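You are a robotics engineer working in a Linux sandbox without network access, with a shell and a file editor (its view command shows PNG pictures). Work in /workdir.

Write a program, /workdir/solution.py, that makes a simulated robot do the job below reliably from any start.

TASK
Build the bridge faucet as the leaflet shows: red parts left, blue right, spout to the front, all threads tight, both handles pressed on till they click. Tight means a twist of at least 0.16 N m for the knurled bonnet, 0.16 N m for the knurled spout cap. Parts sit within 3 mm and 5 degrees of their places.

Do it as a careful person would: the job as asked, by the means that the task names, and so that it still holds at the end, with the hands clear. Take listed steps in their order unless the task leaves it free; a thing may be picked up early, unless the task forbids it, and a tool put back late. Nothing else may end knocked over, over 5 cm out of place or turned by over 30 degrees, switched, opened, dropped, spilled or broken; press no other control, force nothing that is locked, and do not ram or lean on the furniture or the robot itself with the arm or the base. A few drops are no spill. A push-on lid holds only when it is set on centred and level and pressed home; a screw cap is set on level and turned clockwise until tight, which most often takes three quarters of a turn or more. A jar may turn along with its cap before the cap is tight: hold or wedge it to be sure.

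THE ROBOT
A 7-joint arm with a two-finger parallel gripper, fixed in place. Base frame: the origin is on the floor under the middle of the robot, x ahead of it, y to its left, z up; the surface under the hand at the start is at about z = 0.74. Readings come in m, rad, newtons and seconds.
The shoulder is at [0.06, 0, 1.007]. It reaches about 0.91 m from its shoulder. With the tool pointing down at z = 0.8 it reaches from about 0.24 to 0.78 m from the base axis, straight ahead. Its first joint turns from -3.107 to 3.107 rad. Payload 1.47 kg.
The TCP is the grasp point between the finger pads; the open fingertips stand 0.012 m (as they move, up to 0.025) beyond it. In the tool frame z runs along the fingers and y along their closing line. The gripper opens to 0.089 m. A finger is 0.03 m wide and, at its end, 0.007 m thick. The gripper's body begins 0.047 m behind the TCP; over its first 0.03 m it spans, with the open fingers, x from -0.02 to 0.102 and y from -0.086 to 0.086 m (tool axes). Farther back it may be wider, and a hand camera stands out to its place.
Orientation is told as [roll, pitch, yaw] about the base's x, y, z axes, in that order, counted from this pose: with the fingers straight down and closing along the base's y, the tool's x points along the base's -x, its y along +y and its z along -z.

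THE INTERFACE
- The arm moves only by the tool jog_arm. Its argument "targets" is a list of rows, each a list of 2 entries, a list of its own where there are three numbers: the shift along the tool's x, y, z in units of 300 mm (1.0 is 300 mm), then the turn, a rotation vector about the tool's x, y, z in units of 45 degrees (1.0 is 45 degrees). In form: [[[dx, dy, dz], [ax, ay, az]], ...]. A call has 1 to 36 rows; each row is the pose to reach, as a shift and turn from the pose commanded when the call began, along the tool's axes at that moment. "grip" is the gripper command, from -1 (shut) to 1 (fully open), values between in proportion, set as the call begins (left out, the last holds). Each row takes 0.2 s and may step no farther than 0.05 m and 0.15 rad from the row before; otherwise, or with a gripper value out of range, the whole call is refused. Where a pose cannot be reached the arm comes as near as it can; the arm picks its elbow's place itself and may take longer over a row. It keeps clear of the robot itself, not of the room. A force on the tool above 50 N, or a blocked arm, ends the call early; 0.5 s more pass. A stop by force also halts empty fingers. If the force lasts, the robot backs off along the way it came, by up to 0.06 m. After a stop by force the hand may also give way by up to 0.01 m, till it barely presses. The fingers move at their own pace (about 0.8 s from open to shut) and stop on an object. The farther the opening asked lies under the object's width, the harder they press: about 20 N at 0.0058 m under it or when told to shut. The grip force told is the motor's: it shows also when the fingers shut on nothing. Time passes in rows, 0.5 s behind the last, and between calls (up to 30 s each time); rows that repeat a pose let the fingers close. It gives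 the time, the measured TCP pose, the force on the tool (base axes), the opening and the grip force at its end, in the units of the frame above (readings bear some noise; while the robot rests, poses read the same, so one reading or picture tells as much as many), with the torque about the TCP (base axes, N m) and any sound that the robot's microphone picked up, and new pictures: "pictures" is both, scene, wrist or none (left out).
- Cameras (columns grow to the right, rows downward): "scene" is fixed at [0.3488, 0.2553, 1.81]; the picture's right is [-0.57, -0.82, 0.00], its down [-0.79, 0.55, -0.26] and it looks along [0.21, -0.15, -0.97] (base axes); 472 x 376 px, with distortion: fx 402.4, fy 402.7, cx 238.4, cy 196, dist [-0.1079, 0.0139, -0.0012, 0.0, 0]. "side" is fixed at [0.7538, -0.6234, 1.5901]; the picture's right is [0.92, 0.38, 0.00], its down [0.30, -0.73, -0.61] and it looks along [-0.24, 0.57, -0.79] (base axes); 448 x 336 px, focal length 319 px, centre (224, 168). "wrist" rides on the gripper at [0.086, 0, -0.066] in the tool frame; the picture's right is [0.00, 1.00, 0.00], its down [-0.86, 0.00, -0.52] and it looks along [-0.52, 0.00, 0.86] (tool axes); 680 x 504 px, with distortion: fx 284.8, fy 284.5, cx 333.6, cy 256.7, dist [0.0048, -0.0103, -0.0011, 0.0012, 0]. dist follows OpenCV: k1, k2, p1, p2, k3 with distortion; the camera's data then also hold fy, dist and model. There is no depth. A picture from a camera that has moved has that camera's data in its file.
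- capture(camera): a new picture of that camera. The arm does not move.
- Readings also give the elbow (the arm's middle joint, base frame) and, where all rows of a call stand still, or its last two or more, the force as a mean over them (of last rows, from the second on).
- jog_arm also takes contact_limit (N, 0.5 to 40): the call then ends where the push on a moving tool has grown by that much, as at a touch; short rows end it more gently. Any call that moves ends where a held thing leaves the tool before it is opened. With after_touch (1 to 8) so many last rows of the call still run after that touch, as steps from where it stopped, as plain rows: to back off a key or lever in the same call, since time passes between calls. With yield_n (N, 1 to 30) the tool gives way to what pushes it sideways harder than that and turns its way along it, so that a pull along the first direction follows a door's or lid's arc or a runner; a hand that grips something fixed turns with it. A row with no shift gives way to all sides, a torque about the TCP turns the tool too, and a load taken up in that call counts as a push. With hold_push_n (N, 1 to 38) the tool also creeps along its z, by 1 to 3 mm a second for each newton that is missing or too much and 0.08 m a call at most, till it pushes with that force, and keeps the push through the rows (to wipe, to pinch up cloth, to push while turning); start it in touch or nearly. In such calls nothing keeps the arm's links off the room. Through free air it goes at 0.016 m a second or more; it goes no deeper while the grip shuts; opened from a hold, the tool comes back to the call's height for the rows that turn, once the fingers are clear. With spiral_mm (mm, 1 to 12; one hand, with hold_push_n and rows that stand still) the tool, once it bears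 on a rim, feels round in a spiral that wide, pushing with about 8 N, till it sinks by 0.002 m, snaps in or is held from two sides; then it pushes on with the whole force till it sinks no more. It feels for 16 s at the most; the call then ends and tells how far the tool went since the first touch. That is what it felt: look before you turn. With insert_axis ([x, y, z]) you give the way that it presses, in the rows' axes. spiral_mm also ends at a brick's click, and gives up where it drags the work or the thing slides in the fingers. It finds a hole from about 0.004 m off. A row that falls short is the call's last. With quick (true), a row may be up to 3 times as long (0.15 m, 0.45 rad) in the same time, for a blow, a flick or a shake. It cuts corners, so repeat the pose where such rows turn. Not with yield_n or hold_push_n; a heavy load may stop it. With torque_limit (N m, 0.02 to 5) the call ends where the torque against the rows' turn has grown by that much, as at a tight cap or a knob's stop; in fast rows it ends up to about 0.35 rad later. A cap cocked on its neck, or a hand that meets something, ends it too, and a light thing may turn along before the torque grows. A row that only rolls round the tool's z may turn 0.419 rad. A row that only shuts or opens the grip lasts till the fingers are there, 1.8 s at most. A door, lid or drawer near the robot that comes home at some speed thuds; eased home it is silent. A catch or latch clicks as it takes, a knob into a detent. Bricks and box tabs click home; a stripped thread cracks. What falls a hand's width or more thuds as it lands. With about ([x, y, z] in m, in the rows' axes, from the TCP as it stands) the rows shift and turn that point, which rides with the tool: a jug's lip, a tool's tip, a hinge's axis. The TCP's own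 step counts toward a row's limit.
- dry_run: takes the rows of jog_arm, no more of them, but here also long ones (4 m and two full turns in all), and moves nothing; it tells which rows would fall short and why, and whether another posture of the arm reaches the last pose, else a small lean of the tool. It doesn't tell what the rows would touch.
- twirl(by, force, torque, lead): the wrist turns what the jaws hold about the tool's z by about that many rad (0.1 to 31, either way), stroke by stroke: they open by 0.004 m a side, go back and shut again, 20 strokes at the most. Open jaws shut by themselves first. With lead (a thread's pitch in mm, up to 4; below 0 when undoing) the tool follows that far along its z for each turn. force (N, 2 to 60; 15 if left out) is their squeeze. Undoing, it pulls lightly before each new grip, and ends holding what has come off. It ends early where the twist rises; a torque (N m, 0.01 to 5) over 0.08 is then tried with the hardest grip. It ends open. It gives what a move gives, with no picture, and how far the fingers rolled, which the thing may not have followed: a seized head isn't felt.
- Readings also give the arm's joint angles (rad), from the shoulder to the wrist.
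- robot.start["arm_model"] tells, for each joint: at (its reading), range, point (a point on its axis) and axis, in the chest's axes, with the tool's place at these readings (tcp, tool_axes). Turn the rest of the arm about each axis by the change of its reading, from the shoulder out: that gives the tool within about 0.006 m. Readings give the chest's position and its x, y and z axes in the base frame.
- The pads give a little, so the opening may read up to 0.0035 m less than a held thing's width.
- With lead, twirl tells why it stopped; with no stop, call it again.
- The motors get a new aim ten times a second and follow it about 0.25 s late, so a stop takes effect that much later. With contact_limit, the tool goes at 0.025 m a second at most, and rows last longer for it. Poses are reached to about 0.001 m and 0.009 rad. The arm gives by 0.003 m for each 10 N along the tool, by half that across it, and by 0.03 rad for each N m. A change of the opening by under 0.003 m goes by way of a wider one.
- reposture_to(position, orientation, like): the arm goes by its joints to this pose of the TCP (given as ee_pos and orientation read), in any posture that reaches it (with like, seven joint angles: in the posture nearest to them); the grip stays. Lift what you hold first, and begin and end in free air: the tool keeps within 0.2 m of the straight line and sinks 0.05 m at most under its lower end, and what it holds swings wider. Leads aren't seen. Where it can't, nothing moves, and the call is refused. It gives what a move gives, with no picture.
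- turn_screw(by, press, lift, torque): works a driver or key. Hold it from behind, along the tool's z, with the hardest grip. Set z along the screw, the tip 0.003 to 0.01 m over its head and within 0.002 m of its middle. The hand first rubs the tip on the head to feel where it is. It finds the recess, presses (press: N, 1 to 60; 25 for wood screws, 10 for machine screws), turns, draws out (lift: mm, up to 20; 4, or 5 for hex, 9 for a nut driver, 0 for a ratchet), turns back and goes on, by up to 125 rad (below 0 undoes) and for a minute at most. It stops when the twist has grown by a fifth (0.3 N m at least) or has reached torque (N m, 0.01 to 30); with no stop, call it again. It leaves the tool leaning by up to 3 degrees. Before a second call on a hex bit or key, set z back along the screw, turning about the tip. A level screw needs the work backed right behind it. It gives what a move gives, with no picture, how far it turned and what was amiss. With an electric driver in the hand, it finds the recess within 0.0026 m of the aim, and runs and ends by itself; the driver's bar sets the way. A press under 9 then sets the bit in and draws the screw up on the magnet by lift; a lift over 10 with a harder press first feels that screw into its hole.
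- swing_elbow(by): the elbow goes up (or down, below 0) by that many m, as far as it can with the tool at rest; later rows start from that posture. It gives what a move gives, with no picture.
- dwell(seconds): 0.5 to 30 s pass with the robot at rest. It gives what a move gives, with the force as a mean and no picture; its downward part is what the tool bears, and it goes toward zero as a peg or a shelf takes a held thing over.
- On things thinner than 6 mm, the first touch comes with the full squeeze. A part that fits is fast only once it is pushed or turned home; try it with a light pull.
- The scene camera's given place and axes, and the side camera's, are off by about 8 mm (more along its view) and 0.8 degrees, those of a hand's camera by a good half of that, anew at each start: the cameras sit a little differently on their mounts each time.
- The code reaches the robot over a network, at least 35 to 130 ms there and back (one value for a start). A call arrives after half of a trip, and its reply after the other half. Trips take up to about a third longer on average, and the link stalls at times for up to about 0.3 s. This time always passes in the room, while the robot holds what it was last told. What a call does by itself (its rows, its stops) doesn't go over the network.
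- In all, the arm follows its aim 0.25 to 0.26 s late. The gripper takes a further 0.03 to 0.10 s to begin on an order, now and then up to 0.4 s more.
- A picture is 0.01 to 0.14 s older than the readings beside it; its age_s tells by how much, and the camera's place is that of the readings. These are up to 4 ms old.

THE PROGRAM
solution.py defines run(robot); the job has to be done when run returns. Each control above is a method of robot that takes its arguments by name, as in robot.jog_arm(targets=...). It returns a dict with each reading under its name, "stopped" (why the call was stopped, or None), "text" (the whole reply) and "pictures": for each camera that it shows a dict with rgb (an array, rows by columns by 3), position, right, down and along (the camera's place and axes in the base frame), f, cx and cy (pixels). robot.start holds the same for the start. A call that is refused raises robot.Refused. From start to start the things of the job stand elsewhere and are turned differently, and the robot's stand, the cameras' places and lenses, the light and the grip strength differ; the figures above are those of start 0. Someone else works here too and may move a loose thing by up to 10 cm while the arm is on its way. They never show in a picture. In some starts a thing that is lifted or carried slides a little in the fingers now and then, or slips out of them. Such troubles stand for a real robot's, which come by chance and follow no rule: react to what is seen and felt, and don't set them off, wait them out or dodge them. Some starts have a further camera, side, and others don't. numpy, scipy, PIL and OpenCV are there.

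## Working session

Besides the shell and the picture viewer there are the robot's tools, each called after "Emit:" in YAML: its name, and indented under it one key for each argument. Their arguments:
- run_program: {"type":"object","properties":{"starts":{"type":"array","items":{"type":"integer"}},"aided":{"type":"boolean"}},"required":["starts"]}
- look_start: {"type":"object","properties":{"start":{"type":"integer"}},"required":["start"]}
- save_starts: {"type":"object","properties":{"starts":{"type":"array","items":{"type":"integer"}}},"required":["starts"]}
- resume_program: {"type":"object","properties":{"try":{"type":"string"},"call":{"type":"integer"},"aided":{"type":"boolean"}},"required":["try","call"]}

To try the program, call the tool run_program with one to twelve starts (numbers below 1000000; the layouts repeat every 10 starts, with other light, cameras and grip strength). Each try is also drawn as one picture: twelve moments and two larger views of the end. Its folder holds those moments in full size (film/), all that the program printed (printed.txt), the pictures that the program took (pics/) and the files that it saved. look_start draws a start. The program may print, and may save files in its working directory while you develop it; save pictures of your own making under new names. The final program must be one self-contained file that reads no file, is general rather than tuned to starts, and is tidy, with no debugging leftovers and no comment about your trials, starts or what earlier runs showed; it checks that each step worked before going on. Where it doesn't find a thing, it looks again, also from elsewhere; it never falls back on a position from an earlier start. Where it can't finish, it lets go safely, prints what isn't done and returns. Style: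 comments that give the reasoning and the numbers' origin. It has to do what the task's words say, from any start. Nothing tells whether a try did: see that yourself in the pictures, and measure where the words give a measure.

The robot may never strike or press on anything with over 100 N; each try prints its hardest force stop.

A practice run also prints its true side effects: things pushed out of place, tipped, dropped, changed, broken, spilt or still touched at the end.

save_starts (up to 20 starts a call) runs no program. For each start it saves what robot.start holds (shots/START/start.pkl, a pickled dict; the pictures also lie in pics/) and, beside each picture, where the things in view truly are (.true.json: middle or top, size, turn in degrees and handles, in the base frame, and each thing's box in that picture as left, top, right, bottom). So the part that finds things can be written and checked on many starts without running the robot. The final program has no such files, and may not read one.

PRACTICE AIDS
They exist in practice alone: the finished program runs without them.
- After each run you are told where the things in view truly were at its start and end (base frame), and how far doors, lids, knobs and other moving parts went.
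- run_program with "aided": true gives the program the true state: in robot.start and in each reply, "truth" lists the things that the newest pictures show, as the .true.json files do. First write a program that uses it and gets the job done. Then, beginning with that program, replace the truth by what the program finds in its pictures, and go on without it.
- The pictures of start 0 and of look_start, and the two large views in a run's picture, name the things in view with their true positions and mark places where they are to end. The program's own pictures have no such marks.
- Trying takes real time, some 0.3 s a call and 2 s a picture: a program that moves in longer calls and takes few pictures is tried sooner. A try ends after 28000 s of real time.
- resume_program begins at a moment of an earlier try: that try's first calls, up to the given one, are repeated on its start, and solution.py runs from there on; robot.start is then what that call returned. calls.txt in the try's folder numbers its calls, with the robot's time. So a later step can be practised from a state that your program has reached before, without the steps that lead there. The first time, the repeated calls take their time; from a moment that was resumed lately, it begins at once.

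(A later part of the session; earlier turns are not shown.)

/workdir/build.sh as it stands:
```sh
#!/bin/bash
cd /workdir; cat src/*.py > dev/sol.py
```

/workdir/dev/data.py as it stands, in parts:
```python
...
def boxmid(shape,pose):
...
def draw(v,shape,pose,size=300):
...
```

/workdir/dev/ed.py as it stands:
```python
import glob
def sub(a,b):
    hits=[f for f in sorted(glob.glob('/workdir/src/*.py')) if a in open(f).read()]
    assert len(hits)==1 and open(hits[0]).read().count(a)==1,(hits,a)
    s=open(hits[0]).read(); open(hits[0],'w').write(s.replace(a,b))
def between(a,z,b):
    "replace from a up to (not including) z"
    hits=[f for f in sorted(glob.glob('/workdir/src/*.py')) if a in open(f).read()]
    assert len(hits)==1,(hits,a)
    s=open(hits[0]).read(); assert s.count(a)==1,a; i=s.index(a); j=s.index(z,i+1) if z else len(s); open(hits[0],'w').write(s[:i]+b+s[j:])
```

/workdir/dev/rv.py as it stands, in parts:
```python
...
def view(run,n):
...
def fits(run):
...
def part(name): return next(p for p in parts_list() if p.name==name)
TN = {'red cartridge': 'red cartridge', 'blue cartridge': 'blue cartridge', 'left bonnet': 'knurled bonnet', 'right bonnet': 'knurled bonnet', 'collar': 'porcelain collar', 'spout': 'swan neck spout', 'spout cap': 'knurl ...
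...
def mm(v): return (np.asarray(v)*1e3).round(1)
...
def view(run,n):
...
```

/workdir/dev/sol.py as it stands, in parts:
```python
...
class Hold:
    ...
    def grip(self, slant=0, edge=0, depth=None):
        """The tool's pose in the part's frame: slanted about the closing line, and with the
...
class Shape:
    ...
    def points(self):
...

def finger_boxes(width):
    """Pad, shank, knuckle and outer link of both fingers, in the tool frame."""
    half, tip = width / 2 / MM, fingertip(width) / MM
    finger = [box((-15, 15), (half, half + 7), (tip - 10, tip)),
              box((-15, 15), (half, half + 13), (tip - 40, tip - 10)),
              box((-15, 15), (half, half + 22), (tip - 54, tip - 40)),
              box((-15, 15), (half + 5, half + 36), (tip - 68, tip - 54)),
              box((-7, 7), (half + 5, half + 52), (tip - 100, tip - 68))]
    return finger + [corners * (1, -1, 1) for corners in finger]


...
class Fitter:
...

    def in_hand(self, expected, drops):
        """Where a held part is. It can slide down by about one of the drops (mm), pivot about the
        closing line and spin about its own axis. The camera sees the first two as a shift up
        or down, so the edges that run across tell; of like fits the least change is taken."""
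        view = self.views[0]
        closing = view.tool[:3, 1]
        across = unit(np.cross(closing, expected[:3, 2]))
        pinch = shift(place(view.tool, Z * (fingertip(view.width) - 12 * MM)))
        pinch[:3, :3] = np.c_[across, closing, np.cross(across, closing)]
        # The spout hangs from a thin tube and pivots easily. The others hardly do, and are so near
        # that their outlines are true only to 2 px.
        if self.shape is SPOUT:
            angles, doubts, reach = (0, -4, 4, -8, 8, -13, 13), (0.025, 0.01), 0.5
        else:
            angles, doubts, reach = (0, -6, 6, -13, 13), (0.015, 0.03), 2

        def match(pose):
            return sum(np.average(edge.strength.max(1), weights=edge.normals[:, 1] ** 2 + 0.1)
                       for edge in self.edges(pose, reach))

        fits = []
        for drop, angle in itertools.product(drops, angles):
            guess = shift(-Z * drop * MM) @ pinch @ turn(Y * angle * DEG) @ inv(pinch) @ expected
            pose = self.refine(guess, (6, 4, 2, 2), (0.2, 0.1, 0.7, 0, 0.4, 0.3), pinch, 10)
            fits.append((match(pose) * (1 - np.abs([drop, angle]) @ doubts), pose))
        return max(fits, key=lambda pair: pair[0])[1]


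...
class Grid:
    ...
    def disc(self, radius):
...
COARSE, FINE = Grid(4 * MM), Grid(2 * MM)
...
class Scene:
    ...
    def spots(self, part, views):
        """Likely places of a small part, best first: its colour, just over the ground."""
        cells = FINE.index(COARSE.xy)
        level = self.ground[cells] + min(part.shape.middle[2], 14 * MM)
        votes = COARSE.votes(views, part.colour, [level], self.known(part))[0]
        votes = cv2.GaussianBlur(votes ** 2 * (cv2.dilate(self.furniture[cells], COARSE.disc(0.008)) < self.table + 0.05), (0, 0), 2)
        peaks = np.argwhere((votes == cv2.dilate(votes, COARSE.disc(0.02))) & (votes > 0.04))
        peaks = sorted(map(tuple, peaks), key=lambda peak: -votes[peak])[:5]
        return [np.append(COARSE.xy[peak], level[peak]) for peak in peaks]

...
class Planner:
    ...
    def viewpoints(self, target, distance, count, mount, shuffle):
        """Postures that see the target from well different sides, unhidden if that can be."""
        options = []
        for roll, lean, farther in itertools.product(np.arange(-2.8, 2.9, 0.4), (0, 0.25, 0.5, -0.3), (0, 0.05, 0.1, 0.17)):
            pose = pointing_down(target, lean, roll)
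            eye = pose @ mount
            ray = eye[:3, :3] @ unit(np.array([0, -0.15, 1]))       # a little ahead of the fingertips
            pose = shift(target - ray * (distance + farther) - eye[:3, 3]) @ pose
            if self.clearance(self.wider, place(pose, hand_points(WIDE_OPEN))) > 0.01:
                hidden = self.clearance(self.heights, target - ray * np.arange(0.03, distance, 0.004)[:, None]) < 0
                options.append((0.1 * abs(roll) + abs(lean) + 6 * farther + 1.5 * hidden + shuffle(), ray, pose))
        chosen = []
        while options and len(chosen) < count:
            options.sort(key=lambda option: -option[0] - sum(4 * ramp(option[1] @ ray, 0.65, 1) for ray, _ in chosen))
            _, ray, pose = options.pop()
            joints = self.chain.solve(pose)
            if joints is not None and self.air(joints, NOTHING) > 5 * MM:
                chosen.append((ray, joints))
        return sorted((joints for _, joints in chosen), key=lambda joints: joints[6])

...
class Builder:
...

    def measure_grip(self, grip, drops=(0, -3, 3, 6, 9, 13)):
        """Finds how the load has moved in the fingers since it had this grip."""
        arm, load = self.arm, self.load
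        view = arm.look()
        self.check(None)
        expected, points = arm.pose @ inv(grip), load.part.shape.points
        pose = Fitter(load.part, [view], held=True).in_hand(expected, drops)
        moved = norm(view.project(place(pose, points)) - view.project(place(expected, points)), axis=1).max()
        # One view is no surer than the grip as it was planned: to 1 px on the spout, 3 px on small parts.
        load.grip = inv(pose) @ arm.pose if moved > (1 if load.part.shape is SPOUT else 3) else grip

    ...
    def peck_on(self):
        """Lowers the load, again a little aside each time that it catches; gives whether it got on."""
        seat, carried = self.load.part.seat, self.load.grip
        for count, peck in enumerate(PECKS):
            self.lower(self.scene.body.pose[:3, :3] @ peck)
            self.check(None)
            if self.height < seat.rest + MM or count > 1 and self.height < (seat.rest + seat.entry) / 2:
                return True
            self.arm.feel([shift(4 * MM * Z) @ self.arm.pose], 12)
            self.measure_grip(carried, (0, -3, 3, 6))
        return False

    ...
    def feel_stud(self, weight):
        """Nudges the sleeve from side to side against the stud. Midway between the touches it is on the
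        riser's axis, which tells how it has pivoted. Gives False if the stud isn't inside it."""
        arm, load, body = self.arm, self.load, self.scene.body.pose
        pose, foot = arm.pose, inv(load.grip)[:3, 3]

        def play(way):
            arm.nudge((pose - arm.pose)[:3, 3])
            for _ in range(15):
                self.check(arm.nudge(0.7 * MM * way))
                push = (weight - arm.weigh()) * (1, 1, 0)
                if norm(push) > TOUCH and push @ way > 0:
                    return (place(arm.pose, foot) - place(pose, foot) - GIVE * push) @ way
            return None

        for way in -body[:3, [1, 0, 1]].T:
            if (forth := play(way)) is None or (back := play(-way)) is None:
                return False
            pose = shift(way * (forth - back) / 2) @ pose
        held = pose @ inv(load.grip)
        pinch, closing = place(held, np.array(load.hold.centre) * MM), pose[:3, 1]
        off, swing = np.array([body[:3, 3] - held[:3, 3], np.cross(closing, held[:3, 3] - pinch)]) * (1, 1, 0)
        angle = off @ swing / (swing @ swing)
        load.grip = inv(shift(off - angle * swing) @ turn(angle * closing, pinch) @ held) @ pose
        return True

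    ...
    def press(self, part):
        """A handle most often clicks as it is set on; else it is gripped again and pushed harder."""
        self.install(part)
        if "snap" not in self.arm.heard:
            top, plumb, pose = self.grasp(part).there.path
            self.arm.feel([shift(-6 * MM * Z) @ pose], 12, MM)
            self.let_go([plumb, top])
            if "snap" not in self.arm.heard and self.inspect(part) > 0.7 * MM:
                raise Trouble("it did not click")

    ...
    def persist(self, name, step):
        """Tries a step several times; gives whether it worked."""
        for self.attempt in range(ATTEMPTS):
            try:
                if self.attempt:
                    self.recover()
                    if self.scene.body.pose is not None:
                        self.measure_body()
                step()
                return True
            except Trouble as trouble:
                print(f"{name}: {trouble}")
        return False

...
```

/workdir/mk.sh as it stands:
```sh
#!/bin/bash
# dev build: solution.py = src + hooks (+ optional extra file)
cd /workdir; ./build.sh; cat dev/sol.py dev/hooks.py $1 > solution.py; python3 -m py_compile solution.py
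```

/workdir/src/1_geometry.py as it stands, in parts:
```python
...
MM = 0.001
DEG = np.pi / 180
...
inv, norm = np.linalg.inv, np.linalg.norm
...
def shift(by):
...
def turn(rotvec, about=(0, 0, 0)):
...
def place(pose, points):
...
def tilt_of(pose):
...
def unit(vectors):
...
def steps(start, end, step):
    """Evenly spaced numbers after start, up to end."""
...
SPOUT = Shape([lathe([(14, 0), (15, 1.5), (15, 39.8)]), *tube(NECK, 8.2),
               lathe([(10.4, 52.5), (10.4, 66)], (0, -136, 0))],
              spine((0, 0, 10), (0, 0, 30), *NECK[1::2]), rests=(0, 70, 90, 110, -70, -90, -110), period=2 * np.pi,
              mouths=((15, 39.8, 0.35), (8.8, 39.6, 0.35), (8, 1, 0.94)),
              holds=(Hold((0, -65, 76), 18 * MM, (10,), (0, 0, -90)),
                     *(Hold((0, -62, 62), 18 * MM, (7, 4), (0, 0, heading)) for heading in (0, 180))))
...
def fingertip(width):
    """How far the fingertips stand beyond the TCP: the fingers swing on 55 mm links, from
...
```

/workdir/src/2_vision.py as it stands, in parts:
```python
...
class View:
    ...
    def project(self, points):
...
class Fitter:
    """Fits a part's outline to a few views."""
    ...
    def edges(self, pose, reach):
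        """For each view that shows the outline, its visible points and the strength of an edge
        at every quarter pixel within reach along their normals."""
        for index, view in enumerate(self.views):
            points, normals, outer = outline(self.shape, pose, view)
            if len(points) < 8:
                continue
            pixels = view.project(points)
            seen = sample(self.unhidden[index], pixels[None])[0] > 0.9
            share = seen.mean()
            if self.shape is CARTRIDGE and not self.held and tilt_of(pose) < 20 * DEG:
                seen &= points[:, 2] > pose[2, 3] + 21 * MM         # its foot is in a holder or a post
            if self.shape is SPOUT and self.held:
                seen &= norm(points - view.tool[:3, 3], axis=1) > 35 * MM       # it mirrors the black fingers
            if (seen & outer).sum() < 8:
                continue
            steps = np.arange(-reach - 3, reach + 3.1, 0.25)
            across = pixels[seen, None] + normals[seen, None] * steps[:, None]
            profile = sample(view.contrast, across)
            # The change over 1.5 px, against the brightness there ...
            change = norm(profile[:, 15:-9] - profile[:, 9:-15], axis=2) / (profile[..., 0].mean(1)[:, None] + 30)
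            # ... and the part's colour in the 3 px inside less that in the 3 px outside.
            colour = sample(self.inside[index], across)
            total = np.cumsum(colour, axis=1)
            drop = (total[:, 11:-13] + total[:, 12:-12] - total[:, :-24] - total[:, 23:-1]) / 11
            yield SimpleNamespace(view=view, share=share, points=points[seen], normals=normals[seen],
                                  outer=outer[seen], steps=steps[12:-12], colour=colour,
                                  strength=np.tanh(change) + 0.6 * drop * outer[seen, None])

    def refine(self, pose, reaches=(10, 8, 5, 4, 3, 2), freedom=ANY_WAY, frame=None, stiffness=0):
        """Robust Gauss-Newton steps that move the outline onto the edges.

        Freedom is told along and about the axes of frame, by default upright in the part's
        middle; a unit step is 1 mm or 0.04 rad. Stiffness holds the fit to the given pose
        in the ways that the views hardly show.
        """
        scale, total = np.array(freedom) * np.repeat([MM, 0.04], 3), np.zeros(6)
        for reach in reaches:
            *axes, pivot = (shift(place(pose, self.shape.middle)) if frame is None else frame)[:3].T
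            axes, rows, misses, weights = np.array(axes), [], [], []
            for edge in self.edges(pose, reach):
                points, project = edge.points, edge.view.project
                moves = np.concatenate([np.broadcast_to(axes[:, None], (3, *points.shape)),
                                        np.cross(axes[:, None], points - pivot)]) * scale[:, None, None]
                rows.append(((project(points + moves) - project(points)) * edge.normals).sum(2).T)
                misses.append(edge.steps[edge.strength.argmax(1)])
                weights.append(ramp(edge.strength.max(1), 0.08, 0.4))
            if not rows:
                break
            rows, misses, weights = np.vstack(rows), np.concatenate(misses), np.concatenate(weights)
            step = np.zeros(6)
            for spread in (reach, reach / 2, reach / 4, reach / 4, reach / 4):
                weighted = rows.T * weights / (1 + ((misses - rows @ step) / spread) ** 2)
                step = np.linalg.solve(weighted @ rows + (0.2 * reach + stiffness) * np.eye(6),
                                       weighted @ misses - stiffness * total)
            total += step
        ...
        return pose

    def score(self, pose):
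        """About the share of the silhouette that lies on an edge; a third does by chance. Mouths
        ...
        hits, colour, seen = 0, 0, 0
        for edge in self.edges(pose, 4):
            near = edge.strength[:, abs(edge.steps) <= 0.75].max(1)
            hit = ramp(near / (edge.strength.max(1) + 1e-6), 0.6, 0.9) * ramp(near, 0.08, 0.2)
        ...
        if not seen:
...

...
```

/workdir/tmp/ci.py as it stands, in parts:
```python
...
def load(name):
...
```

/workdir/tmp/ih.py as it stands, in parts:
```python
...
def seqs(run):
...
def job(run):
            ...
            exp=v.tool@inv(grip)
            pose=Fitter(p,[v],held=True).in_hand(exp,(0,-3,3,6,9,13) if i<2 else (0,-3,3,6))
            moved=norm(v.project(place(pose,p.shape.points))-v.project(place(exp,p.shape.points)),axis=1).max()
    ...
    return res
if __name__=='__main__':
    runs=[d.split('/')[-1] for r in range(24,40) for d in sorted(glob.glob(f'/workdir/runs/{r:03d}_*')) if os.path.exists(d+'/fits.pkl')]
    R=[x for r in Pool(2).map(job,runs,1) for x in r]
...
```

```bash
cd /workdir && cat > tmp/a.py <<'E'
import sys; sys.path.insert(0,'/workdir/dev')
from rv import *
ims=[]
for r,n in (('027_start64',115),('027_start61',75),('027_start68',113)):
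    v=view(r,n);f=[f for f in fits(r) if f[1] and f[2]==[n]][0]
    print([t for t in v.truth if 'spout' in t['name'] and 'cap' not in t['name']], mm(boxmid(SPOUT,f[3][0])))
    ims.append(draw(v,SPOUT,f[4],520))
cv2.imwrite('tmp/m.png',np.hstack(ims)[...,::-1])
E
python3 tmp/a.py; grep -h "held" runs/02[3-7]*/log.txt | grep dyaw | awk '{print}' | sed -E 's/ +/ /g; s/\[ /[/g' | awk '{z=$10; gsub(/\]/,"",z); if (z>4||z<-5) print}' | head -30
```

```text
[{'name': 'swan neck spout', 'centre': [0.555, -0.455, 0.863], 'size': [0.032, 0.162, 0.126], 'yaw': -4.0, 'tilt': 5, 'foot_top_z': [0.792, 0.933]}, {'name': 'spout board', 'centre': [0.628, -0.469, 0.764], 'size': [0.24, 0.32, 0.048], 'yaw': -96.0, 'tilt': 0, 'foot_top_z': [0.74, 0.788]}] [ 555.1 -452.9  890.7]
[{'name': 'swan neck spout', 'centre': [0.517, -0.303, 0.892], 'size': [0.032, 0.162, 0.126], 'yaw': -9.0, 'tilt': 2, 'foot_top_z': [0.826, 0.958]}, {'name': 'spout board', 'centre': [0.589, -0.323, 0.764], 'size': [0.24, 0.32, 0.048], 'yaw': -99.0, 'tilt': 0, 'foot_top_z': [0.74, 0.788]}] [ 517.8 -303.6  890.6]
[{'name': 'swan neck spout', 'centre': [0.498, -0.321, 0.886], 'size': [0.032, 0.162, 0.126], 'yaw': 1.0, 'tilt': 3, 'foot_top_z': [0.818, 0.954]}, {'name': 'spout board', 'centre': [0.572, -0.326, 0.764], 'size': [0.24, 0.32, 0.048], 'yaw': -89.0, 'tilt': 0, 'foot_top_z': [0.74, 0.788]}] [ 497.2 -321.5  890.4]
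 held v1 0.00 tilt 0.3 TRUTH d[1.1 -1.4 -2.7] tilt 0 dyaw 0.1 moved [-0.9 -0.2 0.6] -0.6 seat [0. -0.2 201.7] spin 0.2
 held v2 0.00 tilt 0.2 TRUTH d[1.1 -1.5 -2.9] tilt 0 dyaw 0.1 moved [0.5 -0. -0.3] 0.3 seat [0.1 0.2 204.9] spin 0.2
 held v83 0.00 tilt 3.3 TRUTH d[-0.5 0.2 -0.9] tilt 2 dyaw -0.1 moved [1.6 0.1 -1.7] 1.2
 held v84 0.00 tilt 1.5 TRUTH d[-0.5 -1.2 -1.1] tilt 1 dyaw 0.0 moved [-2.3 -0.6 2. ] -1.8 seat [-2.8 -2.8 202.6] spin 0.8
 held v108 0.00 tilt 0.2 TRUTH d[0.3 -0.8 -0.5] tilt 1 dyaw 0.1 moved [-0. -0. 0.5] 0.0
 held v109 0.00 tilt 0.3 TRUTH d[0.2 -1. -0.2] tilt 1 dyaw 0.1 moved [-0.1 -0. 0.6] -0.1 seat [0.3 -1.2 192.5] spin -0.2
 held v117 0.00 tilt 0.0 TRUTH d[-0.6 -1.6 0.2] tilt 0 dyaw 0.8 moved [-0. -0. 0.4] -0.1
 held v118 0.00 tilt 0.2 TRUTH d[-0.6 -1.6 -0.3] tilt 0 dyaw 0.3 moved [0.1 -0. 0.7] 0.1 seat [0. -1. 193.4] spin -0.0
 held v75 0.00 tilt 2.4 TRUTH d[0.6 -0.3 -1.4] tilt 2 dyaw 0.1 moved [0.5 -0.4 -0.5] 0.4
 held v76 0.00 tilt 0.2 TRUTH d[1.4 -0.7 -1.1] tilt 0 dyaw 0.2 moved [0. -0.2 0.1] 0.0 seat [-0.7 1.3 206. ] spin 0.2
 held v100 0.00 tilt 0.3 TRUTH d[1. -0.5 0. ] tilt 0 dyaw 0.8 moved [-0. -0. 0.1] -0.0
 held v101 0.00 tilt 0.3 TRUTH d[1.7 -0.6 -0.4] tilt 0 dyaw 0.1 moved [0.1 -0. 0.9] 0.2 seat [-0.6 -0.8 190.8] spin 0.1
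 held v102 0.00 tilt 0.1 TRUTH d[1.6 -1.3 -1.2] tilt 0 dyaw -0.2 moved [-0.1 -0. 2.3] -0.2 seat [0. 0. 152.] spin -0.2
 held v110 0.00 tilt 0.3 TRUTH d[1.3 -1.3 -1.3] tilt 1 dyaw -0.1 moved [-1. -0. 2.8] -0.0
 held v111 0.00 tilt 0.3 TRUTH d[0.9 -0.8 -1.2] tilt 0 dyaw 0.0 moved [-0.1 -0. 0.2] 0.0 seat [-2.3 0.5 194. ] spin 0.0
 held v74 0.00 tilt 2.4 TRUTH d[-0.3 1. -1. ] tilt 2 dyaw 0.9 moved [0.8 -0.4 -0.8] 0.5
 held v75 0.00 tilt 0.3 TRUTH d[0. 0.8 0.6] tilt 2 dyaw 0.0 moved [0.6 0.4 -0.4] 0.4 seat [0.1 0.8 204.2] spin -0.4
 held v99 0.00 tilt 0.1 TRUTH d[-1. 0.5 -0.8] tilt 1 dyaw -0.5 moved [-0.1 -0. 0.5] -0.1
 held v100 0.00 tilt 0.1 TRUTH d[-0.9 1.2 -0.8] tilt 1 dyaw -0.2 moved [-0.1 -0. 0.2] -0.1 seat [1.5 1.6 190.7] spin 0.4
 held v108 0.00 tilt 0.4 TRUTH d[-0.8 0.7 -0.8] tilt 1 dyaw 0.4 moved [-0.1 -0. 0.1] -0.2
 held v109 0.00 tilt 0.5 TRUTH d[-1. 0.8 -0.7] tilt 1 dyaw 0.2 moved [-0. 0. -0.3] 0.0 seat [-0.7 1.2 194.9] spin -0.2
 held v74 0.00 tilt 2.3 TRUTH d[-0. 1. -0.7] tilt 2 dyaw 0.4 moved [0.3 0. -0.6] 0.3
 held v75 0.00 tilt 1.0 TRUTH d[-0.3 0.4 -0.9] tilt 2 dyaw 0.5 moved [1.5 -0.1 1.8] 1.0 seat [1. 1.4 202.4] spin 0.2
 held v103 0.00 tilt 0.5 TRUTH d[-1. 1.1 -0.5] tilt 1 dyaw 0.4 moved [-0. -0. 0.3] 0.0
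 held v104 0.00 tilt 0.3 TRUTH d[0.1 1.6 -1.4] tilt 0 dyaw 0.2 moved [-0. 0. 0.5] -0.0 seat [-0.4 0.2 190.1] spin -0.1
 held v112 0.00 tilt 0.2 TRUTH d[-0.4 1.5 -0.3] tilt 0 dyaw 0.3 moved [-0. -0. -0.1] -0.0
 held v113 0.00 tilt 0.2 TRUTH d[-0.1 1.2 -0.1] tilt 0 dyaw 0.3 moved [0. -0. -0.4] 0.1 seat [-0.8 -0.5 195.4] spin 0.0
 held v74 0.00 tilt 2.1 TRUTH d[0.7 0.1 -2.2] tilt 2 dyaw 0.1 moved [0.3 -0.4 -0.2] 0.2
 held v75 0.00 tilt 0.6 TRUTH d[1.3 -0. -1.5] tilt 1 dyaw 0.2 moved [0.4 -0.3 -0.2] 0.3 seat [-1.2 0.3 204.4] spin 0.4
 held v99 0.00 tilt 0.5 TRUTH d[1.3 -0.4 -0.9] tilt 0 dyaw 0.8 moved [0.1 -0. 0.3] 0.2
```

View /workdir/tmp/m.png

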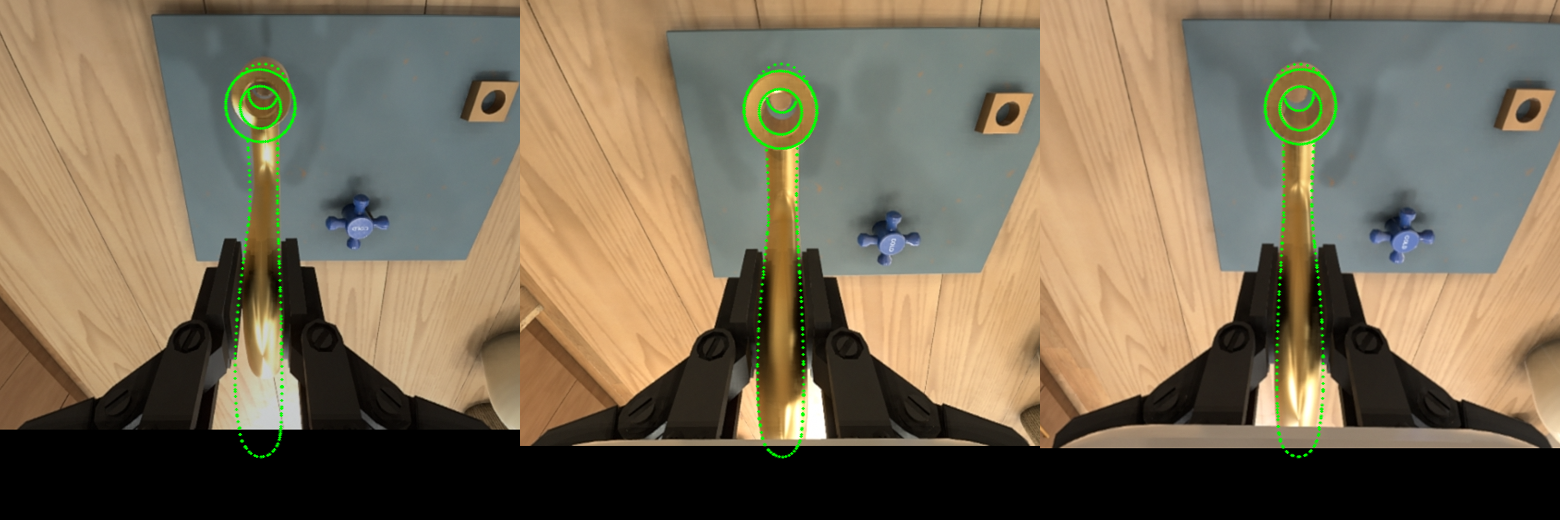

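```bash
cd /workdir && cat > tmp/sh.py <<'E'
import sys; sys.path.insert(0,'/workdir/dev'); sys.path.insert(0,'/workdir/tmp')
from ih import *
DROPS=(0,-3,3,6,9,13,18,23,28,34);ANG=(0,-4,4,-8,8,-13,13)
def job(run):
    res=[]
    for name,S in seqs(run):
        if name!='spout': continue
        p=part(name);grip=None
        for i,(n,e) in enumerate(S[:2]):
            v=view(run,n)
            if grip is None: grip=inv(e)@v.tool
            expected=v.tool@inv(grip)
            T=[t for t in v.truth if t['name']==TN[name]]
            if not T: continue
            t=T[0];tt=t['tilt']
            F=Fitter(p,[v],held=True)
            closing=v.tool[:3,1];across=unit(np.cross(closing,expected[:3,2]))
            pinch=shift(place(v.tool,Z*(fingertip(v.width)-12*MM)));pinch[:3,:3]=np.c_[across,closing,np.cross(across,closing)]
            C=[]
            for drop,angle in itertools.product(DROPS,ANG):
                guess=shift(-Z*drop*MM)@pinch@turn(Y*angle*DEG)@inv(pinch)@expected
                pose=F.refine(guess,(6,4,2,2),(0.2,0.1,0.7,0,0.4,0.3),pinch,10)
                m=[sum(np.average(ed.strength.max(1),weights=ed.normals[:,1]**2+w) for ed in F.edges(pose,r)) for r,w in ((0.5,.1),(1,.1),(.5,1),(1,1))]+[F.score(pose)]
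                moved=norm(v.project(place(pose,p.shape.points))-v.project(place(expected,p.shape.points)),axis=1).max()
                C.append([drop,angle,*m,moved,*mm(boxmid(p.shape,pose)-t['centre']),tilt_of(pose)/DEG-tt])
            res.append((run,n,name,i,round(tilt_of(-grip)/DEG),np.array(C),np.array([*mm(boxmid(p.shape,expected)-t['centre']),tilt_of(expected)/DEG-tt])))
    return res
if __name__=='__main__':
    runs=[d.split('/')[-1] for r in (17,18,19,24,25,26,27,28,29,30) for d in sorted(glob.glob(f'/workdir/runs/{r:03d}_*')) if os.path.exists(d+'/fits.pkl')]
    R=[x for r in Pool(2).map(job,runs,1) for x in r]
    pickle.dump(R,open(f'/workdir/tmp/sh.pkl','wb'))
E
time python3 tmp/sh.py; cat > tmp/sh2.py <<'E'
import pickle,numpy as np,itertools
np.set_printoptions(suppress=True,linewidth=200)
R=pickle.load(open('/workdir/tmp/sh.pkl','rb'))
print(len(R),np.sort([r[6][2] for r in R]).round(0))
for r in R:
    C=r[5];old=C[(C[:,2]*(1-abs(C[:,0])*.025-abs(C[:,1])*.01)).argmax()]
    new=C[(C[:,2]*(1-np.minimum(abs(C[:,0])*.025,.2)-abs(C[:,1])*.01)).argmax()]
    if abs(r[6][2])>3.5 or abs(new[10])>3.5 or old[6]<.6: print(*r[:2],r[3],r[4],r[6].round(0),'old',old[[0,1,2,6,10,11]].round(2),'new',new[[0,1,2,6,10,11]].round(2))
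E
python3 tmp/sh2.py
```

```text
136 [-3. -3. -3. -3. -2. -2. -2. -2. -2. -2. -2. -2. -2. -2. -2. -2. -2. -2. -2. -2. -2. -2. -2. -2. -2. -2. -2. -2. -2. -2. -2. -2. -2. -2. -2. -2. -2. -2. -2. -2. -2. -2. -2. -2. -2. -2. -2. -2. -2.
 -2. -2. -2. -2. -2. -2. -2. -2. -2. -2. -2. -2. -2. -2. -2. -2. -2. -2. -2. -1. -1. -1. -1. -1. -1. -1. -1. -1. -1. -1. -1. -1. -1. -1. -1. -1. -1. -1. -1. -1. -1. -1. -1. -1. -1. -1. -1. -1. -1.
 -1. -1. -1. -1. -1. -1. -1. -1. -1. -1. -1. -1. -1. -1. -1. -1. -1. -1. -1. -1. -0. -0. -0. -0. -0. -0. -0. -0.  0.  0.  0.  0.  1.  2.  4.  5.  6. 28.]
019_start20 87 1 0 [ 1.  1.  6. -7.] old [ 6.    4.    0.2   0.75 -0.1  -2.45] new [ 6.    4.    0.2   0.75 -0.1  -2.45]
019_start24 292 1 40 [ 0. -2.  1.  0.] old [ 3.    4.    0.37  0.53 -2.4  -3.71] new [ 3.    4.    0.37  0.53 -2.4  -3.71]
026_start54 84 1 0 [-1. -1.  5. -5.] old [ 6.    4.    0.27  1.02 -0.7  -0.97] new [ 6.    4.    0.27  1.02 -0.7  -0.97]
026_start57 116 0 70 [-2.  1. -0. -0.] old [ 0.    0.    0.31  0.6  -0.5   0.37] new [ 0.    0.    0.31  0.6  -0.5   0.37]
027_start64 115 0 0 [ 0.  2. 28. -3.] old [ 0.    0.    0.15 -0.06 27.8  -3.4 ] new [28.    0.    0.25  0.88 -0.2  -3.62]
027_start68 113 0 0 [-1. -0.  4. -1.] old [0.   0.   0.27 1.13 4.2  0.02] new [0.   0.   0.27 1.13 4.2  0.02]
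real	1m55.955s
user	3m46.230s
sys	0m0.773s
```

```bash
cd /workdir && cat > tmp/e.py <<'E'
import sys; sys.path.insert(0,'/workdir/dev')
from ed import *
between('    def in_hand(self, expected, drops):',None,'''    def in_hand(self, expected, slide):
        """Where a held part is. It can slide down (by so much at most), pivot about the closing line
        and spin about its own axis. The camera sees the first two as a shift up or down, so the
        edges that run across tell; of like fits the least change is taken."""
        view = self.views[0]
        closing = view.tool[:3, 1]
        across = unit(np.cross(closing, expected[:3, 2]))
        pinch = shift(between_pads(view.tool, view.width))
        pinch[:3, :3] = np.c_[across, closing, np.cross(across, closing)]
        # The spout hangs from a thin tube and pivots easily. The others hardly do, and are so near
        # that their outlines are true only to 2 px.
        if self.shape is SPOUT:
            angles, per_mm, per_degree, reach = (0, -4, 4, -8, 8, -13, 13), 0.025, 0.01, 0.5
        else:
            angles, per_mm, per_degree, reach = (0, -6, 6, -13, 13), 0.015, 0.03, 2
        drops = [drop for drop in (0, -3, 3, 6, 9, 13, 18, 23, 28, 34) if drop * MM < slide]
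        fits = []
        for drop, angle in itertools.product(drops, angles):
            guess = shift(-Z * drop * MM) @ pinch @ turn(Y * angle * DEG) @ inv(pinch) @ expected
            pose = self.refine(guess, (6, 4, 2, 2), (0.2, 0.1, 0.7, 0, 0.4, 0.3), pinch, 10)
            match = sum(np.average(edge.strength.max(1), weights=edge.normals[:, 1] ** 2 + 0.1)
                        for edge in self.edges(pose, reach))
            doubt = min(per_mm * abs(drop), 0.2) + per_degree * abs(angle)
            fits.append((match * (1 - doubt), pose))
        return max(fits, key=lambda pair: pair[0])[1]
''')
sub('''def finger_boxes(width):''','''def between_pads(tool, width):
    """The point that a held part pivots about."""
    return place(tool, Z * (fingertip(width) - 12 * MM))


def finger_boxes(width):''')
sub('''    def measure_grip(self, grip, drops=(0, -3, 3, 6, 9, 13)):
        """Finds how the load has moved in the fingers since it had this grip."""''','''    def measure_grip(self, grip, slide=None):
        """Finds how the load has moved in the fingers since it had this grip. The pads have about
        a third of its height to slide along."""''')
sub('in_hand(expected, drops)','in_hand(expected, slide or points[:, 2].max() / 3 + 5 * MM)')
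sub('self.measure_grip(carried, (0, -3, 3, 6))','self.measure_grip(carried, 7 * MM)')
sub('place(held, np.array(load.hold.centre) * MM), pose[:3, 1]','between_pads(pose, arm.width), pose[:3, 1]')
E
python3 tmp/e.py && ./mk.sh && sed -i 's/in_hand(exp,(0,-3,3,6,9,13) if i<2 else (0,-3,3,6))/in_hand(exp,p.shape.points[:,2].max()\/3+.005 if i<2 else .007)/' tmp/ih.py && python3 tmp/ih.py new | grep -v "180\|179\|178" | awk '$5<2 || $4<2 || NR==1' ; awk 'length>120{print FILENAME": "FNR": "length}' src/*.py; python3 -m pyflakes dev/sol.py; python3 -m pycodestyle --max-line-length=120 dev/sol.py | head
```

```text
645 34
025_start34 25 blue cartridge 1 0 [0.5 0.6 3.3] 0.4 [0.4 0.7 0.4] 0.2 7.6
025_start36 65 left bonnet 0 60 [ 0.5  1.  -0.7] -4.0 [ 0.5  1.  -0.7] -4.0 0.7
025_start36 66 left bonnet 1 60 [ 0.6  0.6 -0.6] -4.0 [ 0.6  0.6 -0.6] -4.0 0.3
025_start38 84 spout cap 1 90 [-2.   0.8  0.6] -8.9 [-2.   0.8  0.6] -8.9 0.6
025_start45 111 red handle 1 0 [ 2.6 -0.2  2.9] -0.0 [ 2.6 -0.2  2.9] -0.0 1.6
026_start51 134 red handle 0 0 [-1.5 -2.5 -0.9] -1.0 [-1.5 -2.5 -0.9] -1.0 1.3
027_start62 47 blue cartridge 0 40 [  1.4  -7.2 -18.2] 0.5 [ 1.6 -7.5 -0.2] 0.8 14.8
027_start62 48 blue cartridge 1 40 [ 6.6 14.7 -9.6] 0.7 [-1.3 -1.5 -8.3] 1.0 0.8
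027_start62 135 right bonnet 1 90 [-1.7 -1.5  0.2] -1.9 [ 0.2  0.6 -0.1] -1.7 1.1
027_start63 47 blue cartridge 1 90 [ 2.1 -1.1 -0.8] -0.6 [ 2.1 -1.1 -0.8] -0.6 0.5
027_start66 88 collar 2 0 [-0.5  0.7 -1.9] -10.9 [-0.6  0.7 -0.4] -10.9 1.7
027_start68 37 blue cartridge 1 90 [-1.5 -2.   0.3] -0.7 [-1.5 -2.   0.3] -0.7 1.6
027_start68 86 right bonnet 0 50 [-1.2 -0.7 -4.5] -1.7 [-0.3 -1.3 -1.5] -1.9 3.1
027_start68 87 right bonnet 1 50 [0.3 2.7 0.6] -0.8 [-0.8 -0.1 -0.4] -0.9 0.3
src/3_scene.py: 132: 133
src/5_planner.py: 87: 124
python3.13: No module named pyflakes
python3.13: No module named pycodestyle
```

```bash
cd /workdir && cat > tmp/e.py <<'E'
import sys; sys.path.insert(0,'/workdir/dev')
from ed import *
sub('''        votes = cv2.GaussianBlur(votes ** 2 * (cv2.dilate(self.furniture[cells], COARSE.disc(0.008)) < self.table + 0.05), (0, 0), 2)
''','''        low = cv2.dilate(self.furniture[cells], COARSE.disc(0.008)) < self.table + 0.05     # not the leaflet's pictures
        votes = cv2.GaussianBlur(votes ** 2 * low, (0, 0), 2)
''')
sub('''        for roll, lean, farther in itertools.product(np.arange(-2.8, 2.9, 0.4), (0, 0.25, 0.5, -0.3), (0, 0.05, 0.1, 0.17)):
''','''        for roll, lean, farther in itertools.product(np.arange(-2.8, 2.9, 0.4), (0, 0.25, 0.5, -0.3),
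                                                     (0, 0.05, 0.1, 0.17)):
''')
sub('''            steps = np.arange(-reach - 3, reach + 3.1, 0.25)
            across = pixels[seen, None] + normals[seen, None] * steps[:, None]''','''            offsets = np.arange(-reach - 3, reach + 3.1, 0.25)
            across = pixels[seen, None] + normals[seen, None] * offsets[:, None]''')
sub('outer=outer[seen], steps=steps[12:-12], colour=colour,','outer=outer[seen], offsets=offsets[12:-12], colour=colour,')
sub('misses.append(edge.steps[','misses.append(edge.offsets[')
sub('abs(edge.steps) <= 0.75','abs(edge.offsets) <= 0.75')
sub('"""A handle most often clicks as it is set on; else it is gripped again and pushed harder."""','"""If a handle hasn\'t clicked under the push that set it on, it is gripped again and pushed harder."""')
sub('''            except Trouble as trouble:
                print(f"{name}: {trouble}")''','''            except Exception as trouble:        # whatever it is, the hand must end empty and clear
                print(f"{name}: {trouble}")''')
E
python3 tmp/e.py && ./mk.sh; awk 'length>120{print FILENAME": "FNR": "length}' src/*.py
```

```text
(no output)
```

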